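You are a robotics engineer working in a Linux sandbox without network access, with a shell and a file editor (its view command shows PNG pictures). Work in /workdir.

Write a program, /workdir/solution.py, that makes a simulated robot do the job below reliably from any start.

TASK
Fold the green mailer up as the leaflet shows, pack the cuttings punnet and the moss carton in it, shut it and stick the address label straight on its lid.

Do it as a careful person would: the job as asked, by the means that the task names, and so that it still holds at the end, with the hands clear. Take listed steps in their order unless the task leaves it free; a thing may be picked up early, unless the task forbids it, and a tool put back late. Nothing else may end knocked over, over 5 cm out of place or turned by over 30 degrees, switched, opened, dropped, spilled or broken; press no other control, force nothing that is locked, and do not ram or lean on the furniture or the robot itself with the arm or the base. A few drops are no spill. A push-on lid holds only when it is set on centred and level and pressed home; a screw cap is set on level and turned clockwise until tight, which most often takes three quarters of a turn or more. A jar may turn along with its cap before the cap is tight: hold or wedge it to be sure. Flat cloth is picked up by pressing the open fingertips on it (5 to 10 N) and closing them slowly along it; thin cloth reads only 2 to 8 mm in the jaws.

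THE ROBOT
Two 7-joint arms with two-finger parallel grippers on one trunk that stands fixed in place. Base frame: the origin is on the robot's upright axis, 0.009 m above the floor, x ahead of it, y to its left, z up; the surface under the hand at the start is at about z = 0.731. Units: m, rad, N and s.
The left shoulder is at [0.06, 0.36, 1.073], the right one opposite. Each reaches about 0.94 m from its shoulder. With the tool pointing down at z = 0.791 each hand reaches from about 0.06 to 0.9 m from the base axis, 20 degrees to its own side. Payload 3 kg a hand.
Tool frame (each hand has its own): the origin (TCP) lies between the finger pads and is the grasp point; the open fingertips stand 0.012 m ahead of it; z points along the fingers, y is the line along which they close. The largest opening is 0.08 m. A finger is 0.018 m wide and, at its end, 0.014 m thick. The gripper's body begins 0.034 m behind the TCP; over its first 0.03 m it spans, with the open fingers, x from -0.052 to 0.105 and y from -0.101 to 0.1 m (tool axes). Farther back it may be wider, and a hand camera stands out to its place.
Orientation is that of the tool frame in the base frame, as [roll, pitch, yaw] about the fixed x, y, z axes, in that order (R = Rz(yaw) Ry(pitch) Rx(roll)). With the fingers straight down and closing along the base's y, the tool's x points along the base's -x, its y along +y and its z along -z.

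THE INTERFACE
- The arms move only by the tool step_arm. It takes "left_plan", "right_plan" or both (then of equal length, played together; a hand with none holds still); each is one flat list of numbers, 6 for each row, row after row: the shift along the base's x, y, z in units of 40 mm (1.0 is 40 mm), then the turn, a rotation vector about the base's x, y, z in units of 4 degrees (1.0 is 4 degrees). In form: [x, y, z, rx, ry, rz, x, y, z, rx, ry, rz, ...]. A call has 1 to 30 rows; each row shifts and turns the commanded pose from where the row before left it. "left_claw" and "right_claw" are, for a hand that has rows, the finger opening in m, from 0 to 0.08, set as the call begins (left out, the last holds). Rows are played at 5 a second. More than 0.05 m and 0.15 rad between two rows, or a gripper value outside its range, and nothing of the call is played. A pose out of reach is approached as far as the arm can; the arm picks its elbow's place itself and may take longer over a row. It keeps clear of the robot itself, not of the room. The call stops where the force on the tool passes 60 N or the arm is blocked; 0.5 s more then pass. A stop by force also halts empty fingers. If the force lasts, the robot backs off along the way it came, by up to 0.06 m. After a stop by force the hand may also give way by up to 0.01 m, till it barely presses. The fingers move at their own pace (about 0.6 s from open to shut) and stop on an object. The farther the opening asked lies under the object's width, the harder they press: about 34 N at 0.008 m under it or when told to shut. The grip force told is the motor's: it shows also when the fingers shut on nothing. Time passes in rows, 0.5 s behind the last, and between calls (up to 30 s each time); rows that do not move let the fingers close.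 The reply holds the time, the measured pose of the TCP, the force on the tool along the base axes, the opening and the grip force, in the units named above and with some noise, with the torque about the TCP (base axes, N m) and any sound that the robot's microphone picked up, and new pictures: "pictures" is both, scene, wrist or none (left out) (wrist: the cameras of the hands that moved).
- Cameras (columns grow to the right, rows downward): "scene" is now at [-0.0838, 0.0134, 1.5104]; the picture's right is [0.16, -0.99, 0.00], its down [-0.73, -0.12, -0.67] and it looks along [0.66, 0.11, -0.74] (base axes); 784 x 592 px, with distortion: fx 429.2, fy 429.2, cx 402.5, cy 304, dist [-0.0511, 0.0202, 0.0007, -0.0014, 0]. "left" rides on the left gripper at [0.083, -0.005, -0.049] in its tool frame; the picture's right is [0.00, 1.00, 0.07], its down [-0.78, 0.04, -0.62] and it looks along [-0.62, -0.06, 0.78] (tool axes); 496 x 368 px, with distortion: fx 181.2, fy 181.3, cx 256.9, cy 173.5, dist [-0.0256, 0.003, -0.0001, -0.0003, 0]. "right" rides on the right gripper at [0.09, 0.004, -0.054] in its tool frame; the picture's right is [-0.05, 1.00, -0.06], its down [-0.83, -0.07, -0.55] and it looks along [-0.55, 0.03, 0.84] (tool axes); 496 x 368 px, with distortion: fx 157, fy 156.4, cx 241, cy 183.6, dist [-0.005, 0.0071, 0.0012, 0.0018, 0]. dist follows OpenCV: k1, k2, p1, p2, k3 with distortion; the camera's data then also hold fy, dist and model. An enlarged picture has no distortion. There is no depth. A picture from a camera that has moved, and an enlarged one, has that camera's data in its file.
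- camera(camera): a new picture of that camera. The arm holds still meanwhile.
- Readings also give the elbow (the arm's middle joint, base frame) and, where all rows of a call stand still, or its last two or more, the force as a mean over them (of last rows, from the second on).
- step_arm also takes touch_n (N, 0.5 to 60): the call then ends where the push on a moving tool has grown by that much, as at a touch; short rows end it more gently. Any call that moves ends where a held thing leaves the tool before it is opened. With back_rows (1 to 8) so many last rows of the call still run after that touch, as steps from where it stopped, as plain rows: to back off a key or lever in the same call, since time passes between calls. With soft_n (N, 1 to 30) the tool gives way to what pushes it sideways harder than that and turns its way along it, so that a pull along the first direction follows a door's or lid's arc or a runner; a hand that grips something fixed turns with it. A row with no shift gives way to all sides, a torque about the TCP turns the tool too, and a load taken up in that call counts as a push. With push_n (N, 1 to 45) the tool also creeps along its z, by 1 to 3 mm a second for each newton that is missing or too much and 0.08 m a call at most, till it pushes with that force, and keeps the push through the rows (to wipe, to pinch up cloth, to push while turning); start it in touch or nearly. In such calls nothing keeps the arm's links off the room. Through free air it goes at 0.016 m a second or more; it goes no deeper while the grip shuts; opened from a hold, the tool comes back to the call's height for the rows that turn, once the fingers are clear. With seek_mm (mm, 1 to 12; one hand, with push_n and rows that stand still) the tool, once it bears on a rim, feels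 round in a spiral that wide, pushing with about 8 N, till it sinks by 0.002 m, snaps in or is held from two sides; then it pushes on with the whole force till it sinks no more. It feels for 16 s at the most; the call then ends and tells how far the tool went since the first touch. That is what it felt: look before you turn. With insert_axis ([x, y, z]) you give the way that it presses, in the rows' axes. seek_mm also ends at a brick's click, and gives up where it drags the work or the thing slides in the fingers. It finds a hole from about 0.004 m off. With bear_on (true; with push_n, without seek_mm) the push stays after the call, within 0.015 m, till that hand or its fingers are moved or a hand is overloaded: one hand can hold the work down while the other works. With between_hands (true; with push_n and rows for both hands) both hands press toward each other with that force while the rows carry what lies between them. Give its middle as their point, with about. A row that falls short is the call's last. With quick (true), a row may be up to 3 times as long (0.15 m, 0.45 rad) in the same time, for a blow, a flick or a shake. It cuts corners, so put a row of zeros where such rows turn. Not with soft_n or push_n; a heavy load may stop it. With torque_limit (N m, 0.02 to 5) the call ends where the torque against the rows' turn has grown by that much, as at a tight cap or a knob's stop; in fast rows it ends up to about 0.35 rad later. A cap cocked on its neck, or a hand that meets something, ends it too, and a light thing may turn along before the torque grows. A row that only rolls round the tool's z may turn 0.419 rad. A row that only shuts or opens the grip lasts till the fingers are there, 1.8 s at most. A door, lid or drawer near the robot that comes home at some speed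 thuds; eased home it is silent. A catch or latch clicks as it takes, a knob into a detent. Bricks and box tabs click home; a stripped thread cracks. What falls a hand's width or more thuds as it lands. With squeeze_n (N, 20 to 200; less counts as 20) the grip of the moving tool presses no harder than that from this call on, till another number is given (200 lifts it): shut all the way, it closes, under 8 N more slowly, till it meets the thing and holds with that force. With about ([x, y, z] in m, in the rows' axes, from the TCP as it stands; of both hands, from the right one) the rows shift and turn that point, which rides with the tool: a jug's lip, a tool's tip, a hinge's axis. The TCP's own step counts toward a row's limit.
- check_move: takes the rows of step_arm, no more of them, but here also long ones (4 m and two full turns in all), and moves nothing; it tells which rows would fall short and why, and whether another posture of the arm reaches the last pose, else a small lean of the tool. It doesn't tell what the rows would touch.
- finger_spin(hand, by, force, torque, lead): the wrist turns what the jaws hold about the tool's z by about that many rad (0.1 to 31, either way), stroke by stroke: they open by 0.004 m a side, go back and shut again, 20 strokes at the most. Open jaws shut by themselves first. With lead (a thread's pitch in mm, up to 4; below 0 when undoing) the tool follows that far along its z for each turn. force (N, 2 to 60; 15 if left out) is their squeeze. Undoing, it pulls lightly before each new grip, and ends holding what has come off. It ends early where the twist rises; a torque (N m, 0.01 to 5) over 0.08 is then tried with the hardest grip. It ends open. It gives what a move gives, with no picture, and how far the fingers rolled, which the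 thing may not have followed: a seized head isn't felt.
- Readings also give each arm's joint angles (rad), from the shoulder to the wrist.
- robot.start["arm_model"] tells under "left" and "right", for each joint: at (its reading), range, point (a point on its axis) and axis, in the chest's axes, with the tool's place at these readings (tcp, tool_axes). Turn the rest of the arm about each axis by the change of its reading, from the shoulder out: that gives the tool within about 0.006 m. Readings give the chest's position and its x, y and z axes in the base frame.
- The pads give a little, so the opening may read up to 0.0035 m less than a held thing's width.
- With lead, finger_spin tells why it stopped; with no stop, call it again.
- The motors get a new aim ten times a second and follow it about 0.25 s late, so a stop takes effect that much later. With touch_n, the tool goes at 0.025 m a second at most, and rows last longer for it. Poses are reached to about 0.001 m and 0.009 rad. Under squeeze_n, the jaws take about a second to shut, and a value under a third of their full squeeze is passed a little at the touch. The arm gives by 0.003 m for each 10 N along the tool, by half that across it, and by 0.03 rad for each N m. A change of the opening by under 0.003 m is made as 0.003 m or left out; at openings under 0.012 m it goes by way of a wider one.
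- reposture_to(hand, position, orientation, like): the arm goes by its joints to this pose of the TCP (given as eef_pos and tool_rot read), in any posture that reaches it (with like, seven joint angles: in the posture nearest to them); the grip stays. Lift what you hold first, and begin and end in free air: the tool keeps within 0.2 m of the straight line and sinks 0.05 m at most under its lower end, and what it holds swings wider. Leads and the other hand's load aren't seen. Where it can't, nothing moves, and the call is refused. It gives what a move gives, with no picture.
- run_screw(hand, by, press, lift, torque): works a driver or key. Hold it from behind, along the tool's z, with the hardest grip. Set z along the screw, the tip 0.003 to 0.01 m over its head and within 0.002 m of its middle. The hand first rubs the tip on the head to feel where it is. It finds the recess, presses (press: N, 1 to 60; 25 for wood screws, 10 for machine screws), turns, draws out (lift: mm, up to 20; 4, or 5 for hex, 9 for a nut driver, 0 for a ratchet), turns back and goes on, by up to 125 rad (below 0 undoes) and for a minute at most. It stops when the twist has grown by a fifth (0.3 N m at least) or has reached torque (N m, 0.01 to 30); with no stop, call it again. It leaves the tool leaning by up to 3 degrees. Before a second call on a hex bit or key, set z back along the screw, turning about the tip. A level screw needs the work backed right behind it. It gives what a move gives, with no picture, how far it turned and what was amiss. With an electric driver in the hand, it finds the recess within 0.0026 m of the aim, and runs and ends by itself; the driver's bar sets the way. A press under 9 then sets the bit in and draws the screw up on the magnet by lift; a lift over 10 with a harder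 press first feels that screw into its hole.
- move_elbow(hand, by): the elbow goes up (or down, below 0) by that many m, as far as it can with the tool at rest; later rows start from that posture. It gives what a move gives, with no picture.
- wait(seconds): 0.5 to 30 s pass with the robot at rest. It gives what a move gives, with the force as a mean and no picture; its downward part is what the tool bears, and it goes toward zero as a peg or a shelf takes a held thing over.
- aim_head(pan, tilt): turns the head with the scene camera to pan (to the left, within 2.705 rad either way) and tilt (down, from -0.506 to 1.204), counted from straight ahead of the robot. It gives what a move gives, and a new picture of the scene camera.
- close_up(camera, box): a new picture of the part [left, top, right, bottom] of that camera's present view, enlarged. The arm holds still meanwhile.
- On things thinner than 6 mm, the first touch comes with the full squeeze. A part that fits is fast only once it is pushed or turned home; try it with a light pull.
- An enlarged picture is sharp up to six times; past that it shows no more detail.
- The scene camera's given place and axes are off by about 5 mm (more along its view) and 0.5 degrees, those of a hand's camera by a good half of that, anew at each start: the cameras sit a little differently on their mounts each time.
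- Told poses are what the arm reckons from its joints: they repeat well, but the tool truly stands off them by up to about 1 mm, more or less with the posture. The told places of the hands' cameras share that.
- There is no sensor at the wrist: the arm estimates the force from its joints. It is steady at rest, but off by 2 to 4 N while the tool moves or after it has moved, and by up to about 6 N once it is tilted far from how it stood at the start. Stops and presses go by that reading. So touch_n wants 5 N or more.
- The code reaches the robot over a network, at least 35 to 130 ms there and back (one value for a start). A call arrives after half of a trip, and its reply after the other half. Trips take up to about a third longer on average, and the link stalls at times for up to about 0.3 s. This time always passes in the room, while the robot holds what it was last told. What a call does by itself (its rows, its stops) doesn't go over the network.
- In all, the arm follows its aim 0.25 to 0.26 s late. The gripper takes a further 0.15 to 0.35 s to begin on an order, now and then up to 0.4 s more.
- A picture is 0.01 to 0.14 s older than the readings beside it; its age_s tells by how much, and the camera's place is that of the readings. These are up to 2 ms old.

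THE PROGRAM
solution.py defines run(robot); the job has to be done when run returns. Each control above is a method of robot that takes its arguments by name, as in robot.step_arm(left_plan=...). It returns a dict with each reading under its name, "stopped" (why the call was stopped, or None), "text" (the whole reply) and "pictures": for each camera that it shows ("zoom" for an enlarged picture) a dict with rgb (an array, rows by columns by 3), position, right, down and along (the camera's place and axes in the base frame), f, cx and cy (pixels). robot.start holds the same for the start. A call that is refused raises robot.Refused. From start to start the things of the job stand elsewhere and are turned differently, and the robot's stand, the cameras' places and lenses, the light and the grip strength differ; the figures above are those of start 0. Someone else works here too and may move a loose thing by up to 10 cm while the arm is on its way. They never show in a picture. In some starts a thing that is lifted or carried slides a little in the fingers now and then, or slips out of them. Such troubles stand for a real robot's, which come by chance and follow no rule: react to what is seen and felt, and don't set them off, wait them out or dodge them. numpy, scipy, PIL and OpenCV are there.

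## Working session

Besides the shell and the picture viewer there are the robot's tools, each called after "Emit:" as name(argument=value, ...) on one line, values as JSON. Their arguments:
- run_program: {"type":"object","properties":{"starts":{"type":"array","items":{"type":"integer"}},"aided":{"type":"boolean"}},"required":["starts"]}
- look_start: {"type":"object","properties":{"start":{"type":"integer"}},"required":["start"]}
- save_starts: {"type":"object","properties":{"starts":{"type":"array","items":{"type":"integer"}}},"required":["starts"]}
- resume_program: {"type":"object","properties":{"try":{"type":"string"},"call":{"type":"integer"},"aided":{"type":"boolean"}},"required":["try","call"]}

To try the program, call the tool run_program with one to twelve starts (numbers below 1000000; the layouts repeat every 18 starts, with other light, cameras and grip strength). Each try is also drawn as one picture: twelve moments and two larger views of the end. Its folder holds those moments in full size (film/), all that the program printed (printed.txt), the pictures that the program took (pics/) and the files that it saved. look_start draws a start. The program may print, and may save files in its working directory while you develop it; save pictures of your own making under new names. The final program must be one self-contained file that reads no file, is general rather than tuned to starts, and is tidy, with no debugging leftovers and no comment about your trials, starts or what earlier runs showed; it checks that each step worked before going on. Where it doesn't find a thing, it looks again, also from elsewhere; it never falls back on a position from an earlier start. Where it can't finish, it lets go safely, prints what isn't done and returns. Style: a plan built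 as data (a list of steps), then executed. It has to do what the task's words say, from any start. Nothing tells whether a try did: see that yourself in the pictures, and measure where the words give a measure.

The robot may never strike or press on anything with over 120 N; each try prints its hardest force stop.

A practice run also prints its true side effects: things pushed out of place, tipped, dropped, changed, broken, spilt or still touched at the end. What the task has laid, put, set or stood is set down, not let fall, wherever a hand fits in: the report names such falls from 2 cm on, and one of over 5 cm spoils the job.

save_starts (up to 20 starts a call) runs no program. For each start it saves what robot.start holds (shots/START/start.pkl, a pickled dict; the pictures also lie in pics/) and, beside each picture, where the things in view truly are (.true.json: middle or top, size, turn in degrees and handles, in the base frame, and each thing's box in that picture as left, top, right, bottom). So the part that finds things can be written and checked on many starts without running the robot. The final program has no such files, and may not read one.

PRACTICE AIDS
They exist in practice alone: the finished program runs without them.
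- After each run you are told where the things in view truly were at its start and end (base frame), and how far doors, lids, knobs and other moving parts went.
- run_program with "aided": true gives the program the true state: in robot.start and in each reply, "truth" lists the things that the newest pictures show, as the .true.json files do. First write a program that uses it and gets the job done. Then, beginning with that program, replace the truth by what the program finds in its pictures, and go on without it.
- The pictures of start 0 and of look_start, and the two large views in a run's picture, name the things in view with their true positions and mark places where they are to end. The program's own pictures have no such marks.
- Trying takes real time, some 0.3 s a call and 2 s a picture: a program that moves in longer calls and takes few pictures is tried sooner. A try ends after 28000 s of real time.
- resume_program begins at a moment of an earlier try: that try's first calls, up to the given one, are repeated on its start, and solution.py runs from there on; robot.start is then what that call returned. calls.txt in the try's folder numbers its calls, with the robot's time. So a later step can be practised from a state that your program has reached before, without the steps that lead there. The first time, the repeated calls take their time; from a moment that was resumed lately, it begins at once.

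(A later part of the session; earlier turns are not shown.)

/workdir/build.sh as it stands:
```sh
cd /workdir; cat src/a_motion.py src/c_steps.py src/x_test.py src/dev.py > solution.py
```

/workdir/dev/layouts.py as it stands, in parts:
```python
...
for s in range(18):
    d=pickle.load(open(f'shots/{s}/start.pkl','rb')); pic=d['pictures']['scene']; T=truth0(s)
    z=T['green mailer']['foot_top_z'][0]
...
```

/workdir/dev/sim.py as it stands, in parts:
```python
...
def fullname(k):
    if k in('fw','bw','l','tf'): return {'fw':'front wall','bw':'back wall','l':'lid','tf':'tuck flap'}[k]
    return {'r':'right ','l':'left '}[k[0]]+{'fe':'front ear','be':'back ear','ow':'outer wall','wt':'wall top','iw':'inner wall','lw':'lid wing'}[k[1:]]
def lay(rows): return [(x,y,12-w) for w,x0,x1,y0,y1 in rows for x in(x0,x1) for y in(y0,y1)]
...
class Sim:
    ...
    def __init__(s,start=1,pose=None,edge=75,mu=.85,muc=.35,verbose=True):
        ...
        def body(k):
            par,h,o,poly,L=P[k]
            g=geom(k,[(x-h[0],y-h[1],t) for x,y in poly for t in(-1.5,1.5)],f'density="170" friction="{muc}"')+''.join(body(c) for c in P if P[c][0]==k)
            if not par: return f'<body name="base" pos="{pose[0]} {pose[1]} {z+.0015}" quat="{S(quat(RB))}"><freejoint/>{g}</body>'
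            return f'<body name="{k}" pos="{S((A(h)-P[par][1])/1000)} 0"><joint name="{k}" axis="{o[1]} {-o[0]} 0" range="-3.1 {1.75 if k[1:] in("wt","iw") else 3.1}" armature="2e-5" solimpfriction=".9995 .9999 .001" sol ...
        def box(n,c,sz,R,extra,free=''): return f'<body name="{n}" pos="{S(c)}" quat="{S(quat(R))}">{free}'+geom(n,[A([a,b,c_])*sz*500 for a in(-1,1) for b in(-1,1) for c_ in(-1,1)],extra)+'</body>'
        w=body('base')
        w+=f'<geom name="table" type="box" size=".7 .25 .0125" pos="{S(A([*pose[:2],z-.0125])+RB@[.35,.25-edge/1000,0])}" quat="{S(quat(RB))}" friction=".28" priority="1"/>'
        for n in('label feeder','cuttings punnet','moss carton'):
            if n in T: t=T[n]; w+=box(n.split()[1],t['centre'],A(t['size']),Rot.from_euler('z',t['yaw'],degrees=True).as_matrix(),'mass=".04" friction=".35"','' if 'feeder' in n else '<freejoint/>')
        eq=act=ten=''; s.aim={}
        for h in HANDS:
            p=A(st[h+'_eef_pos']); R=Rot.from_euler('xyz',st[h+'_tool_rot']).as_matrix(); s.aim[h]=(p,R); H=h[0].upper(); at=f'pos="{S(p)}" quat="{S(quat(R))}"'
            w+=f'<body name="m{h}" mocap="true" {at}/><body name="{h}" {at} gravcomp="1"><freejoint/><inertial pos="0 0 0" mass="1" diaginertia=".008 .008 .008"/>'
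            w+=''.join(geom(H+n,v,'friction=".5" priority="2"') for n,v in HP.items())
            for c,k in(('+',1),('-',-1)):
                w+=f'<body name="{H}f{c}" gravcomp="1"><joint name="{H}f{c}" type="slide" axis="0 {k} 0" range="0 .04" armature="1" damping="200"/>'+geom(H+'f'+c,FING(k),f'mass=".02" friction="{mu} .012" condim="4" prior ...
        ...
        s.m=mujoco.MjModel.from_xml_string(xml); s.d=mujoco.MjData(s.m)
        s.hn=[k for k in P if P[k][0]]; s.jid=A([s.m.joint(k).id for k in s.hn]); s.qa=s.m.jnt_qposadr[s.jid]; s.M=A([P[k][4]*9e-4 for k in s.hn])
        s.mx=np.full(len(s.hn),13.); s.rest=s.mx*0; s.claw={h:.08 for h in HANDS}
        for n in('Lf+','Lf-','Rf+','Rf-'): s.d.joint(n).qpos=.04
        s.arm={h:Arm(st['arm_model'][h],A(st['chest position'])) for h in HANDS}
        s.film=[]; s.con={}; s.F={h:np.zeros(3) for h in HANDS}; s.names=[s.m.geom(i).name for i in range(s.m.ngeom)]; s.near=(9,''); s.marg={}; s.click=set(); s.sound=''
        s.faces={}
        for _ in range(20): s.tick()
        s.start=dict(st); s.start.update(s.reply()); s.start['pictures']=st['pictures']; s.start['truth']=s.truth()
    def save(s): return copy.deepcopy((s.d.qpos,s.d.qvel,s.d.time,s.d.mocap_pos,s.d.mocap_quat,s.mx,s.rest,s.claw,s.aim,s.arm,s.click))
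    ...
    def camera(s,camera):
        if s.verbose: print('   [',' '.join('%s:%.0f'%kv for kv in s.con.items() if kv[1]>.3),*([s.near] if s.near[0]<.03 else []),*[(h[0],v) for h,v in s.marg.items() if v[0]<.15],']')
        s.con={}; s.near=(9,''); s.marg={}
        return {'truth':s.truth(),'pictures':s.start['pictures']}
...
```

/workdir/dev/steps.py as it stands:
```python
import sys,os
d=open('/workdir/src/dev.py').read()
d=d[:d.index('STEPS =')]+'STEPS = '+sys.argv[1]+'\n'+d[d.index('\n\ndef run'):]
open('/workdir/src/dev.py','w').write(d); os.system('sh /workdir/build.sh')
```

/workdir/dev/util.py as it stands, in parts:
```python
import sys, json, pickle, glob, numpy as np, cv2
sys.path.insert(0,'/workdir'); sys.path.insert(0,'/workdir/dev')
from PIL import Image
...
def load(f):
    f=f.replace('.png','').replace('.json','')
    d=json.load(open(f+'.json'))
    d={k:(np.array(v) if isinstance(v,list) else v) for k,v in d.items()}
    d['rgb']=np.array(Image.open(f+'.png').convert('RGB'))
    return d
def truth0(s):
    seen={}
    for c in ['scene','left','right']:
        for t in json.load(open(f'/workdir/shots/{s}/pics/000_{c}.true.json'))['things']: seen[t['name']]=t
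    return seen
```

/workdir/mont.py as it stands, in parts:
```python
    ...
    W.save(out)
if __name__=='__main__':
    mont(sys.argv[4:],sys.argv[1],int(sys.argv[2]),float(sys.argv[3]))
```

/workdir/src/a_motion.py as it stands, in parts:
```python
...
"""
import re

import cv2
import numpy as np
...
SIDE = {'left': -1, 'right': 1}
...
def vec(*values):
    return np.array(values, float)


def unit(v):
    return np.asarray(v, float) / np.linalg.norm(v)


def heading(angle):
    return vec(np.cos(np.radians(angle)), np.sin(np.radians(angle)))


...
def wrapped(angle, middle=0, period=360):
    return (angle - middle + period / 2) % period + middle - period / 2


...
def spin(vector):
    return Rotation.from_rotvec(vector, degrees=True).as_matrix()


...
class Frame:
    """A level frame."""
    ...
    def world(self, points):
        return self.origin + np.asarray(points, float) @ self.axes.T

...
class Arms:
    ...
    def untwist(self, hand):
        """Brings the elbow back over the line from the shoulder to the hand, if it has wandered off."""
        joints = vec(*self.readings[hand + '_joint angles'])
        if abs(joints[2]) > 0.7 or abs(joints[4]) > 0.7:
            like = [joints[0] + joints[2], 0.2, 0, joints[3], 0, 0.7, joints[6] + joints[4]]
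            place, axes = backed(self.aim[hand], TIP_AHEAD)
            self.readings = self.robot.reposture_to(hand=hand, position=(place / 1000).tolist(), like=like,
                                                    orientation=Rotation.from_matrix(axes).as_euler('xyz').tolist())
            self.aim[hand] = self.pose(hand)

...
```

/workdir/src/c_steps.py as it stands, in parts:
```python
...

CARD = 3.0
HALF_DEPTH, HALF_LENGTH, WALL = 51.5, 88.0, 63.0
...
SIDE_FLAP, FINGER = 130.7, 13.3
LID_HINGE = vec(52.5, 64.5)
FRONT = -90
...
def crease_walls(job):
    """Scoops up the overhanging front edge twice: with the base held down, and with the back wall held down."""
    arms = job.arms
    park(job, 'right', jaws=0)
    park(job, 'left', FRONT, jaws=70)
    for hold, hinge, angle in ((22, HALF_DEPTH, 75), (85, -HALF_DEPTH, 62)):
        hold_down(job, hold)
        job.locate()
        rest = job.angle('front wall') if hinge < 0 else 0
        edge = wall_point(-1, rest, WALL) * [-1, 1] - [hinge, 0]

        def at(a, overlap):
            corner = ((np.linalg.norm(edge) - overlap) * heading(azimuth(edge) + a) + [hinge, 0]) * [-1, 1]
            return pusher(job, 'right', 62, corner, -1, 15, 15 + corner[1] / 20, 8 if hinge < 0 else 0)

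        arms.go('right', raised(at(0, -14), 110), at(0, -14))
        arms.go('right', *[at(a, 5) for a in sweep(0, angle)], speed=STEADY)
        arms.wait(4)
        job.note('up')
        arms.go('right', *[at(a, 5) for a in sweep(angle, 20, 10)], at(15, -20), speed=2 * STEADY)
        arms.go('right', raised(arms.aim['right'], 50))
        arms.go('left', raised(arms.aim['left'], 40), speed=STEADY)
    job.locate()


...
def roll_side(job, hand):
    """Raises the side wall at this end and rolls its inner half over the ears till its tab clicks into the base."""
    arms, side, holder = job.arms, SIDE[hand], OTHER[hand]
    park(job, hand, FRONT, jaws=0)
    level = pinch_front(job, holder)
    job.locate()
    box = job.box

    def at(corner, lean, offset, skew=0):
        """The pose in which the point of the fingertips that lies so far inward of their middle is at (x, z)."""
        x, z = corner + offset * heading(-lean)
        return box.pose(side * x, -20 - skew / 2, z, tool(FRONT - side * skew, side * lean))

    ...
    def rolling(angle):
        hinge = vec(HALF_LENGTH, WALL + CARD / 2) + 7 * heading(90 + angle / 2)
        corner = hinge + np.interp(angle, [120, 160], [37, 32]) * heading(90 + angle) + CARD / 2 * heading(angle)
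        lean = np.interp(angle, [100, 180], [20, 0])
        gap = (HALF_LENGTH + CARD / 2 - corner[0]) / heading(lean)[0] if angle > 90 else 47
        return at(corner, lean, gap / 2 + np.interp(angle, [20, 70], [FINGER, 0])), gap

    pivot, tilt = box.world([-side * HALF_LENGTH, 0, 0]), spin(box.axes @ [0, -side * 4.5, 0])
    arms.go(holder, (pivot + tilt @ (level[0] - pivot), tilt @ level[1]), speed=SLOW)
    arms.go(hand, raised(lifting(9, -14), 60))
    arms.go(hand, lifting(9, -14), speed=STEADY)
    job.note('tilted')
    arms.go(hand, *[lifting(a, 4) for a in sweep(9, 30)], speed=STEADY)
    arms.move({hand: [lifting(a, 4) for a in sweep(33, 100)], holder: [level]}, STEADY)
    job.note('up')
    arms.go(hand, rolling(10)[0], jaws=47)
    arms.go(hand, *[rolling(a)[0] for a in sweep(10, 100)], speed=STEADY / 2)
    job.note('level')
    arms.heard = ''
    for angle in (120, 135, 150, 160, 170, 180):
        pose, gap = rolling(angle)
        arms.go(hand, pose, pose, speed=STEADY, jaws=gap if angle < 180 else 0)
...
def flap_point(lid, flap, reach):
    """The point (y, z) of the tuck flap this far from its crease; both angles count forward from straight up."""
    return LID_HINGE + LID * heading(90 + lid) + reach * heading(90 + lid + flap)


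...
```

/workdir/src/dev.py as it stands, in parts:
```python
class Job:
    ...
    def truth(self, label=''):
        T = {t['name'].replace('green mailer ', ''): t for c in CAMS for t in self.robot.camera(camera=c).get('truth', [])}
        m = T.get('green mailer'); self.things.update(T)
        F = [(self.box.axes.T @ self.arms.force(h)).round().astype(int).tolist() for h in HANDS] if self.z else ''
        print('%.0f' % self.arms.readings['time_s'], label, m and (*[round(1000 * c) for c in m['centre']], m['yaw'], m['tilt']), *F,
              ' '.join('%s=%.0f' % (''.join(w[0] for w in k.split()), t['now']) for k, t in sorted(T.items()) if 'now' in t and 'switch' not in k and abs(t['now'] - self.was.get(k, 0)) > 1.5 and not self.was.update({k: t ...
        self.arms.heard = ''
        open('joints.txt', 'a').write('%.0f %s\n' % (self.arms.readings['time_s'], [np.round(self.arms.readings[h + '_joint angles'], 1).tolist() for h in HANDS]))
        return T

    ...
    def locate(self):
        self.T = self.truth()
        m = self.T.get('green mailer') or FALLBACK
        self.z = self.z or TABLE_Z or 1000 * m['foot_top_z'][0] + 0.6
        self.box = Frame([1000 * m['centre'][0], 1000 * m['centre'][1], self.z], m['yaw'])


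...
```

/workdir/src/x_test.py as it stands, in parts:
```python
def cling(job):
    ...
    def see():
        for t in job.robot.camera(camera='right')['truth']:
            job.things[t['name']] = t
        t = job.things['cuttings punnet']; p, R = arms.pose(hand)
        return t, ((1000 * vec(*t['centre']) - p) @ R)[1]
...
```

View /tmp/m.png

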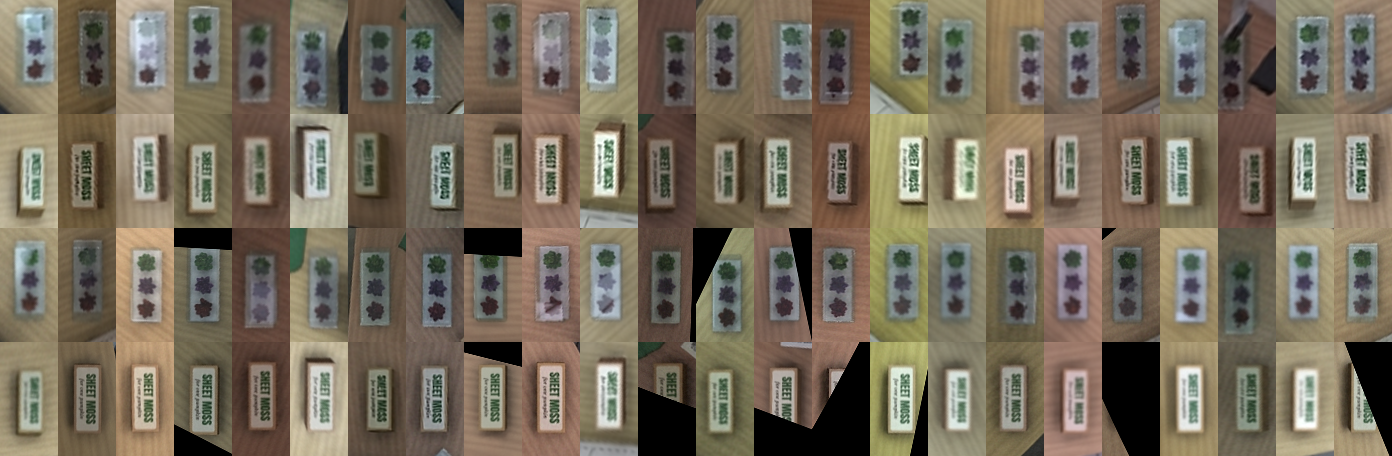

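```bash
cd /workdir && cat > src/b_vision.py <<'E'


# ---------------------------------------------------------------- the things

CARD = 3.0
HALF_DEPTH, HALF_LENGTH, WALL = 51.5, 88.0, 63.0
EAR_HINGE, WING_HINGE, LID, TUCK, SIDE_FLAP = 84.5, 76.0, 99.0, 57.5, 130.7


def oblong(x0, x1, y0, y1):
    return vec((x0, y0), (x1, y0), (x1, y1), (x0, y1))


def disc(x, y, radius):
    return (x, y) + radius * heading(np.arange(0, 360, 30)).T


def along(outline, spacing):
    """Points spread along a closed outline, and the outline's direction at each."""
    points, ways = [], []
    for a, b in zip(outline, np.roll(outline, -1, axis=0)):
        count = int(np.linalg.norm(b - a) / spacing) + 1
        points += [a + (b - a) * (i + 0.5) / count for i in range(count)]
        ways += [unit(b - a)] * count
    return np.array(points), np.array(ways)


def level(points, z=0):
    return np.insert(np.asarray(points, float), 2, z, axis=-1)


def die_cut():
    """The flat mailer. Each panel has the panel it hangs on, a point and the axis of its crease, and its outline."""
    panels = {
        'base': (None, None, None, oblong(-88, 88, -51.5, 51.5)),
        'front wall': ('base', (0, -51.5), (-1, 0), oblong(-85.5, 85.5, -114.5, -51.5)),
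        'back wall': ('base', (0, 51.5), (1, 0), oblong(-85.5, 85.5, 51.5, 114.5)),
        'lid': ('back wall', (0, 114.5), (1, 0), oblong(-78, 78, 114.5, 213.5)),
        'tuck flap': ('lid', (0, 213.5), (1, 0), vec((-73, 213.5), (73, 213.5), (73, 251), (67, 265), (53, 271),
                                                     (-53, 271), (-67, 265), (-73, 251)))}
    ear = vec((85.5, 54.5), (128, 54.5), (132, 58.5), (132, 97), (108, 111.5), (85.5, 113))
    wing = vec((78, 117), (85, 118), (100, 125), (120, 144), (131, 160), (131, 189.5), (78, 208))
    inner = vec((158, -48.7), (218.7, -46.3), (218.7, 46.3), (158, 48.7))
    for end, side in SIDE.items():
        for name, parent, crease, outline in (('front ear', 'front wall', EAR_HINGE, ear * [1, -1]),
                                              ('back ear', 'back wall', EAR_HINGE, ear),
                                              ('outer wall', 'base', 88, oblong(88, 151, -53, 53)),
                                              ('wall top', end + ' outer wall', 151, oblong(151, 158, -49, 49)),
                                              ('inner wall', end + ' wall top', 158, inner),
                                              ('lid wing', 'lid', WING_HINGE, wing)):
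            panels[end + ' ' + name] = parent, (side * crease, 0), (0, -side), outline * [side, 1]
    return panels


def folded(angles):
    """For each panel, the turn and the shift that take it from the flat mailer to where these creases put it."""
    poses = {'base': (np.eye(3), vec(0, 0, CARD / 2))}
    for name, (parent, point, axis, _) in list(PANELS.items())[1:]:
        axes = poses[parent][0] @ spin(vec(*axis, 0) * angles[name])
        poses[name] = axes, poses[parent][1] + (poses[parent][0] - axes) @ vec(*point, 0)
    return poses


PANELS = die_cut()
RIMS = {name: along(panel[3], 7) for name, panel in PANELS.items()}

# A thing from above: its height, the grain (mm) in which it is sought, and coloured shapes, the first being its outline.
Look = namedtuple('Look', 'height grain shapes')
LOOKS = {
    'mailer': Look(CARD, 8, [(panel[3], (50, 100, 65)) for panel in PANELS.values()]),
    'punnet': Look(22, 3, [(oblong(-57.5, 57.5, -23, 23), (145, 142, 140)), (disc(-37, 0, 14), (70, 100, 65)),
                           (disc(0, 0, 14), (85, 75, 95)), (disc(37, 0, 14), (90, 62, 62))]),
    'carton': Look(17, 3, [(oblong(-50, 50, -20, 20), (170, 125, 90)), (oblong(-44, 44, -16, 16), (215, 205, 185)),
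                           (oblong(-38, 38, -2, 12), (95, 125, 90)), (oblong(-26, 26, -12, -6), (155, 145, 130))]),
    'label': Look(75, 3, [(oblong(-60, 60, -14, 104), (55, 58, 68)), (oblong(-46, 46, -15, -7), (165, 165, 165)),
                          (oblong(-26, 26, -38, 38), (220, 215, 210)), (oblong(-21, 21, 25, 34), (130, 128, 125)),
                          (oblong(-19, 19, -31, -14), (140, 138, 135))])}


# ---------------------------------------------------------------- seeing

class Picture:
    """A camera's picture. Its mount error is a shift and a turn in the camera's own axes."""

    def __init__(self, camera, data):
        self.camera, self.data = camera, data
        self.rgb = np.asarray(data['rgb'], np.float32)
        self.place = 1000 * vec(*data['position'])
        self.axes = vec(data['right'], data['down'], data['along'])
        red, green, blue = cv2.split(cv2.GaussianBlur(self.rgb, (0, 0), 0.6))
        self.green = (green - 0.7 * red - 0.3 * blue) / (green + 12)

    def project(self, points, error):
        data = self.data
        local = ((points - self.place) @ self.axes.T - error[:3]) @ spin(error[3:])
        x, y = np.moveaxis(np.clip(local[..., :2] / np.maximum(local[..., 2:], 1), -2.2, 2.2), -1, 0)
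        k1, k2, p1, p2, k3 = data.get('dist', np.zeros(5))
        r2 = x * x + y * y
        bulge = 1 + r2 * (k1 + r2 * (k2 + r2 * k3))
        x, y = x * bulge + 2 * p1 * x * y + p2 * (r2 + 2 * x * x), y * bulge + 2 * p2 * x * y + p1 * (r2 + 2 * y * y)
        return np.stack([data['cx'] + data['f'] * x, data['cy'] + data.get('fy', data['f']) * y], axis=-1)


def sample(image, pixels, beyond=0):
    return cv2.remap(image, pixels.astype(np.float32), None, cv2.INTER_LINEAR, borderValue=[beyond] * 4)


def grid(xs, ys):
    return np.stack(np.meshgrid(xs, ys), axis=-1)


def tones(rgb):
    """Brightness and two hues, on scales in which the light only adds a constant."""
    red, green, blue = np.moveaxis(np.log(rgb + 10), -1, 0)
    return np.stack([green, 2 * (green - red), 2 * (blue - green)], axis=-1).astype(np.float32)


def paint(image, outline, colour):
    cv2.fillPoly(image, [np.round(16 * outline).astype(np.int32)], np.ravel(colour).tolist(), shift=4)


def drawing(look, ground, grain):
    """How the thing should look on this ground, and where the drawing's first pixel lies in the thing's frame."""
    corners = np.vstack([outline for outline, _ in look.shapes])
    first = corners.min(axis=0) - 3 * look.grain
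    width, height = ((corners.max(axis=0) + 3 * look.grain - first) / grain + 1).astype(int)
    image = np.full((3 * height, 3 * width, 3), ground, np.float32)
    for outline, colour in look.shapes:
        paint(image, 3 * (outline - first) / grain + 1, vec(*colour) * ground.mean() / 130)
    return cv2.GaussianBlur(image, (0, 0), 2)[1::3, 1::3], first


class Eyes:
    """Finds things in pictures, and learns how the cameras sit on their mounts."""

    def __init__(self, robot):
        self.robot = robot
        self.errors = {camera: np.zeros(6) for camera in CAMERAS}

    def take(self, camera):
        return Picture(camera, self.robot.camera(camera=camera)['pictures'][camera])

    def top_view(self, picture, frame, points, z=0):
        return sample(picture.rgb, picture.project(frame.world(level(points, z)), self.errors[picture.camera]))

    def find(self, picture, name, near, radius):
        """The thing's frame on the table within this radius of a place, or None where nothing looks like it."""
        look = LOOKS[name]
        around = self.top_view(picture, Frame(near, 0), grid(*[np.arange(-200, 200, 8)] * 2)).reshape(-1, 3)
        around = around[around.min(axis=1) > 0]
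        if len(around) < 200:
            return None
        warmth = around[:, 0] / around[:, 2]
        ground = np.median(around[warmth >= np.percentile(warmth, 60)], axis=0)

        def match(template, first, grain, frame, span):
            ends = first + grain * (vec(*template.shape[1::-1]) - 0.5) + span
            points = grid(*[np.arange(a - span, b, grain) for a, b in zip(first, ends)])
            view = self.top_view(picture, frame, points, look.height)
            view = tones(cv2.GaussianBlur(np.where(view > 0, view, ground), (0, 0), 0.6))
            view[::2] += 0.02
            _, score, _, pixel = cv2.minMaxLoc(cv2.matchTemplate(view, tones(template), cv2.TM_CCOEFF_NORMED))
            return score, Frame(frame.world(level(vec(*pixel) * grain - span)), frame.yaw)

        best = Frame(near, 0)
        for grain, span, turns in ((look.grain, radius, np.arange(0, 360, 10)), (look.grain / 3, 14, np.arange(-7, 8))):
            template, first = drawing(look, ground, grain)
            score, best = max((match(template, first, grain, Frame(best.origin, best.yaw + by), span) for by in turns),
                              key=lambda found: found[0])
        best.score = score
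        return best if score > LIKENESS else None

    def faces(self, picture, box, angles):
        """For each panel, the height of the face that the camera sees, and that face's outline in the picture."""
        eye, faces = box.local(picture.place), {}
        for name, (axes, shift) in folded(angles).items():
            z = np.sign((eye - shift) @ axes[:, 2]) * CARD / 2
            corners = box.world(level(PANELS[name][3], z) @ axes.T + shift)
            faces[name] = z, picture.project(corners, self.errors[picture.camera])
        return faces

    def shadow(self, picture, faces, scale):
        mask = np.zeros(scale * np.array(picture.green.shape), np.uint8)
        for _, outline in faces.values():
            paint(mask, scale * outline, 255)
        return mask

    def likeliest(self, pictures, box, angles, crease, choices):
        """The angle of this crease at which the mailer covers the most green and the least else."""
        def cover(angle):
            masks = [self.shadow(p, self.faces(p, box, {**angles, crease: angle}), 1) > 0 for p in pictures]
            return sum(np.clip(p.green[mask] - 0.12, -0.12, 0.12).sum() for p, mask in zip(pictures, masks))
        return max(choices, key=cover)

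    def edges(self, picture, box, angles, reach):
        """Pairs points of the mailer's expected contour with the nearest places where the green ends."""
        faces, poses, error = self.faces(picture, box, angles), folded(angles), self.errors[picture.camera]
        mask, steps, pairs = self.shadow(picture, faces, 3), np.arange(-reach - 2, reach + 2.1, 0.25), {}
        for name, (z, outline) in faces.items():
            (points, ways), (axes, shift) = RIMS[name], poses[name]
            pixels, ahead = (picture.project(box.world(level(p, z) @ axes.T + shift), error) for p in (points, points + ways))
            out = (ahead - pixels)[:, ::-1] * [1, -1] * np.sign(cv2.contourArea(outline.astype(np.float32), True))
            out /= np.linalg.norm(out, axis=1, keepdims=True) + 1e-9
            covered = sample(mask, 3 * (pixels[:, None] + vec(-2.5, 1, 2, 4)[:, None] * out[:, None])) > 127
            green = sample(picture.green, pixels[:, None] + steps[:, None] * out[:, None], np.nan)
            inner, outer = green[:, :-16], green[:, 16:]
            fall = np.where((inner > 0.15) & (outer < 0.13), green[:, 5:-11] - green[:, 11:-5], 0)
            peak = np.argmax(fall * (1 - 0.4 * (steps[8:-8] / reach) ** 4), axis=1)
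            good = covered[:, 0] & ~covered[:, 1:].any(axis=1) & (fall.max(axis=1) > 0.05)
            if good.any():
                pairs[name] = level(points[good], z), (pixels + steps[8 + peak, None] * out)[good], out[good]
        return pairs

    def fit(self, pictures, box, angles, leeway, calibrate=False):
        """Fits the mailer's frame and creases to its contour; leeway tells how far x, y, z, yaw and creases may be off.

        Gives the frame, the angles and the number of contour points that agree with them.
        """
        creases, errors = [name for name in angles if name in leeway], dict(self.errors)
        spread = vec(*leeway['frame'], *(leeway[name] for name in creases), *(MOUNT_LEEWAY if calibrate else []))

        def moved(change):
            change = change * spread
            if calibrate:
                self.errors = {c: errors[c] + by for c, by in zip(CAMERAS, change[-18:].reshape(3, 6))}
            return (Frame(box.world(change[:3]), box.yaw + change[3]),
                    {**angles, **{name: angles[name] + by for name, by in zip(creases, change[4:])}})

        def misses(change, found):
            frame, bends = moved(change)
            poses, parts = folded(bends), [[]]
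            for picture, pairs in zip(pictures, found):
                if pairs:
                    points = np.vstack([pair[0] @ poses[name][0].T + poses[name][1] for name, pair in pairs.items()])
                    pixels, out = (np.vstack([pair[i] for pair in pairs.values()]) for i in (1, 2))
                    parts.append(((picture.project(frame.world(points), self.errors[picture.camera]) - pixels) * out).sum(axis=1))
            return np.concatenate(parts)

        def costs(change, found, scale):
            miss = misses(change, found)
            return np.r_[np.sign(miss) * np.sqrt(np.log1p((miss / scale) ** 2)), change]

        change = np.zeros(len(spread))
        for reach in (10, 6, 3, 2):
            found = [self.edges(picture, *moved(change), reach) for picture in pictures]
            change = least_squares(costs, change, args=(found, reach / 3), max_nfev=8).x
        agreeing = np.sum(np.abs(misses(change, found)) < 1)
        return (*moved(change), agreeing)

    def table(self, picture, near):
        """The frame of the table's front left corner, from where the warm colour of its top begins."""
        def rise(frame, xs, ys, axis):
            view = self.top_view(picture, frame, grid(xs, ys)) + 10
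            hidden = (view.min(axis=2) <= 10) | (view[..., 1] > 1.2 * view[..., 0])
            warmth = np.ma.array(np.log(view[..., 0] / view[..., 2]), mask=hidden)
            steps = np.ma.diff(warmth, axis=axis).clip(-0.2, 0.2).filled(0).mean(axis=1 - axis)
            steps = ndimage.gaussian_filter1d(steps, 1)
            return steps.max(), (xs if axis else ys)[steps.argmax()] + 1.5, frame.yaw

        _, front, yaw = max(rise(Frame(near, yaw), np.arange(-150, 650, 6), np.arange(-420, 0, 3), 0)
                            for yaw in np.arange(-120, -60, 0.5))
        frame = Frame(near, yaw)
        _, left, _ = rise(frame, np.arange(-480, -60, 3), np.arange(front + 30, front + 400, 6), 1)
        eye = frame.local(picture.place)
        return Frame(frame.world([left, front + TABLE_THICKNESS * (front - eye[1]) / eye[2], 0]), yaw)


CAMERAS = ('scene', 'left', 'right')
MOUNT_LEEWAY = [7] * 3 + [0.7] * 3 + ([3.5] * 3 + [0.4] * 3) * 2
LIKENESS = 0.0
TABLE_THICKNESS = 25
E
python3 - <<'E'
s=open('/workdir/src/a_motion.py').read()
s=s.replace("import re\n","import re\nfrom collections import namedtuple\n")
s=s.replace("    return Rotation.from_rotvec(vector, degrees=True).as_matrix()","    return cv2.Rodrigues(np.radians(vec(*vector)))[0]")
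open('/workdir/src/a_motion.py','w').write(s)
s=open('/workdir/src/c_steps.py').read()
a=s.index('CARD = 3.0'); b=s.index('LID_HINGE =')
s=s[:a]+'FINGER = 13.3\n'+s[b:]
s=s.replace("level = pinch_front","flat = pinch_front").replace("level[0] - pivot), tilt @ level[1]","flat[0] - pivot), tilt @ flat[1]").replace("holder: [level]","holder: [flat]")
open('/workdir/src/c_steps.py','w').write(s)
E
echo 'cd /workdir; cat src/a_motion.py src/b_vision.py src/c_steps.py src/x_test.py src/dev.py > solution.py' > build.sh; : > src/x_test.py; python3 dev/steps.py "[]"; nproc
cat > dev/vtest.py <<'E'
import sys,pickle,os,time; sys.path[:0]=['/workdir','/workdir/dev']
import numpy as np,cv2
from util import truth0
from solution import *
from multiprocessing import Pool
cv2.setNumThreads(1)
def one(s):
    t0=time.time()
    d=pickle.load(open(f'shots/{s}/start.pkl','rb')); T={**truth0(s%18),**truth0(s)}
    E=Eyes(None); P=[Picture(c,d['pictures'][c]) for c in CAMERAS]
    def err(f,n,per=360):
        t=T[n]; return '%.2f %s %+.0f'%(getattr(f,'score',0),(f.origin-1000*vec(*t['centre']))[:2].round(),wrapped(f.yaw-t['yaw'],0,per))
    b=E.find(P[0],'mailer',vec(580,200,740),330); o=err(b,'green mailer')
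    b,a,n=E.fit(P,b,dict.fromkeys(list(PANELS)[1:],0),{'frame':(20,20,15,3)},True)
    o+=' > '+err(b,'green mailer')[4:]+' z%+.0f n%d'%(b.origin[2]-1000*T['green mailer']['foot_top_z'][0],n)
    tb=E.table(P[0],b.world([0,40,0])); o+=' tab %+.1f'%(tb.yaw-T['mailer leaflet']['yaw']) if 'mailer leaflet' in T else ''
    for k,n in(('punnet','cuttings punnet'),('carton','moss carton'),('label','address label')):
        o+=' | '+err(E.find(P[0],k,tb.world([680,200,0]),300),n,360 if k=='label' else 180)
    return s,o+' %.0fs'%(time.time()-t0),tb,E.errors,b
if __name__=='__main__':
    R=Pool(4).map(one,sorted(map(int,os.listdir('shots'))))
    for r in R: print(*r[:2])
    pickle.dump({r[0]:r[2:] for r in R},open('/tmp/tables.pkl','wb'))
E
time python3 dev/vtest.py | sed 's/\. / /g; s/\.\]/]/g; s/  */ /g'
```

```text
2
0 0.88 [-13 -14] +0 > [ 3 -2] +0 z-1 n659 | 0.68 [-12 -0] -2 | 0.61 [-0 -3] -1 | 0.64 [ 4 -2] +2 7s
1 0.93 [3 3] +0 > [ 2 -1] -0 z-2 n582 tab +1.5 | 0.87 [-7 5] +0 | 0.75 [ 2 -2] +0 | 0.61 [ 4 -2] +1 7s
2 0.92 [ 2 -1] +0 > [ 3 -1] +0 z-4 n618 | 0.58 [-9 -3] -2 | 0.56 [ 4 -3] +0 | 0.63 [ 7 -1] +1 7s
3 0.96 [-4 -4] +0 > [-2 -3] -0 z+1 n716 tab +0.0 | 0.86 [-10 -0] -1 | 0.65 [-2 -4] +0 | 0.65 [ 1 -5] +1 10s
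4 0.94 [9 6] +0 > [4 0] -0 z-3 n595 tab -0.5 | 0.84 [-10 -1] -2 | 0.73 [ 3 -2] +0 | 0.65 [ 6 -1] +3 7s
5 0.81 [-11 2] +0 > [3 3] +0 z-4 n681 tab -1.0 | 0.69 [-7 -0] +0 | 0.43 [ 275 -104] +66 | 0.57 [365 -58] -57 8s
6 0.86 [25 -7] +0 > [ 3 -2] -0 z-2 n687 | 0.84 [-7 -3] +0 | 0.72 [ 6 -4] +0 | 0.64 [ 7 -4] +2 7s
7 0.83 [-6 4] +0 > [-2 -1] -0 z-1 n644 | 0.81 [-10 1] -1 | 0.57 [-0 1] +0 | 0.68 [1 0] +0 9s
8 0.80 [-20 5] +0 > [ 1 -1] +0 z-4 n547 tab +0.0 | 0.86 [-7 -4] +0 | 0.70 [ 2 -5] +0 | 0.71 [ 7 -3] +0 8s
9 0.91 [ 8 -1] +0 > [ 0 -1] -0 z+1 n592 | 0.62 [-12 4] +0 | 0.69 [-2 -2] +0 | 0.68 [-0 -4] +0 8s
10 0.76 [-5 -6] -1 > [-2 -1] +0 z-5 n700 | 0.64 [-11 2] +0 | 0.54 [-1 -1] +0 | 0.51 [ 2 -0] +2 8s
11 0.92 [-9 5] +0 > [ 3 -2] -0 z-4 n545 tab +11.0 | 0.81 [-7 1] +0 | 0.70 [ 7 -3] +0 | 0.66 [ 4 -3] +0 8s
12 0.86 [ 1 -5] +0 > [ 2 -3] +0 z-4 n586 tab +0.5 | 0.85 [-7 -3] +0 | 0.63 [ 4 -6] +0 | 0.70 [ 5 -5] +0 8s
13 0.93 [-10 11] +0 > [-3 1] -0 z+0 n595 tab +0.0 | 0.80 [-12 5] +1 | 0.66 [-2 -1] +0 | 0.64 [-0 1] +2 8s
14 0.91 [11 3] +0 > [2 1] +0 z-3 n586 tab +3.5 | 0.86 [-8 3] -1 | 0.82 [ 4 -1] +0 | 0.67 [5 0] +0 9s
15 0.86 [-12 -14] +0 > [-0 -1] +0 z-1 n600 tab +0.0 | 0.84 [-11 2] +0 | 0.65 [ 1 -2] +0 | 0.66 [ 2 -2] +0 8s
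16 0.93 [22 -1] -1 > [ 3 -1] -1 z-0 n716 | 0.84 [-8 2] -1 | 0.58 [ 2 -5] +0 | 0.59 [ 5 -4] +2 8s
17 0.82 [-21 6] +1 > [3 1] +1 z-4 n696 tab -1.0 | 0.81 [-8 4] +1 | 0.69 [ 4 -2] +0 | 0.67 [7 0] +0 9s
18 0.94 [-1 13] +0 > [2 1] +0 z+2 n640 tab -1.0 | 0.85 [-11 1] +0 | 0.66 [ 1 -2] -1 | 0.63 [ 3 -0] +3 8s
19 0.90 [-12 -2] +0 > [-2 -1] -0 z-1 n604 tab +1.5 | 0.83 [-13 4] +0 | 0.75 [-3 -2] +0 | 0.64 [-1 -2] +1 9s
20 0.89 [27 14] +0 > [2 0] +0 z-3 n631 tab +1.5 | 0.73 [-10 1] -2 | 0.63 [ 3 -1] +0 | 0.63 [5 1] +1 10s
22 0.93 [-10 7] +0 > [5 3] +0 z-7 n616 tab -1.0 | 0.73 [-7 2] -1 | 0.71 [5 1] +0 | 0.65 [8 2] +2 7s
36 0.84 [0 6] +0 > [2 2] +0 z-0 n616 tab -1.0 | 0.85 [-8 3] +0 | 0.55 [2 2] -1 | 0.61 [5 2] +2 7s
37 0.89 [ 3 -8] +0 > [-1 -2] -0 z-2 n570 tab +1.0 | 0.84 [-13 2] +0 | 0.70 [-2 -3] +0 | 0.66 [-0 -4] +1 8s
38 0.79 [22 7] +0 > [-0 1] +0 z-2 n548 tab +1.0 | 0.84 [-12 2] -1 | 0.78 [ 0 -1] +0 | 0.61 [1 1] +1 3s
40 0.77 [-2 3] +0 > [4 1] -0 z-5 n525 tab -1.0 | 0.83 [-10 1] -1 | 0.67 [3 1] +0 | 0.62 [6 1] +2 2s
real	0m52.891s
user	1m40.573s
sys	0m0.578s
```

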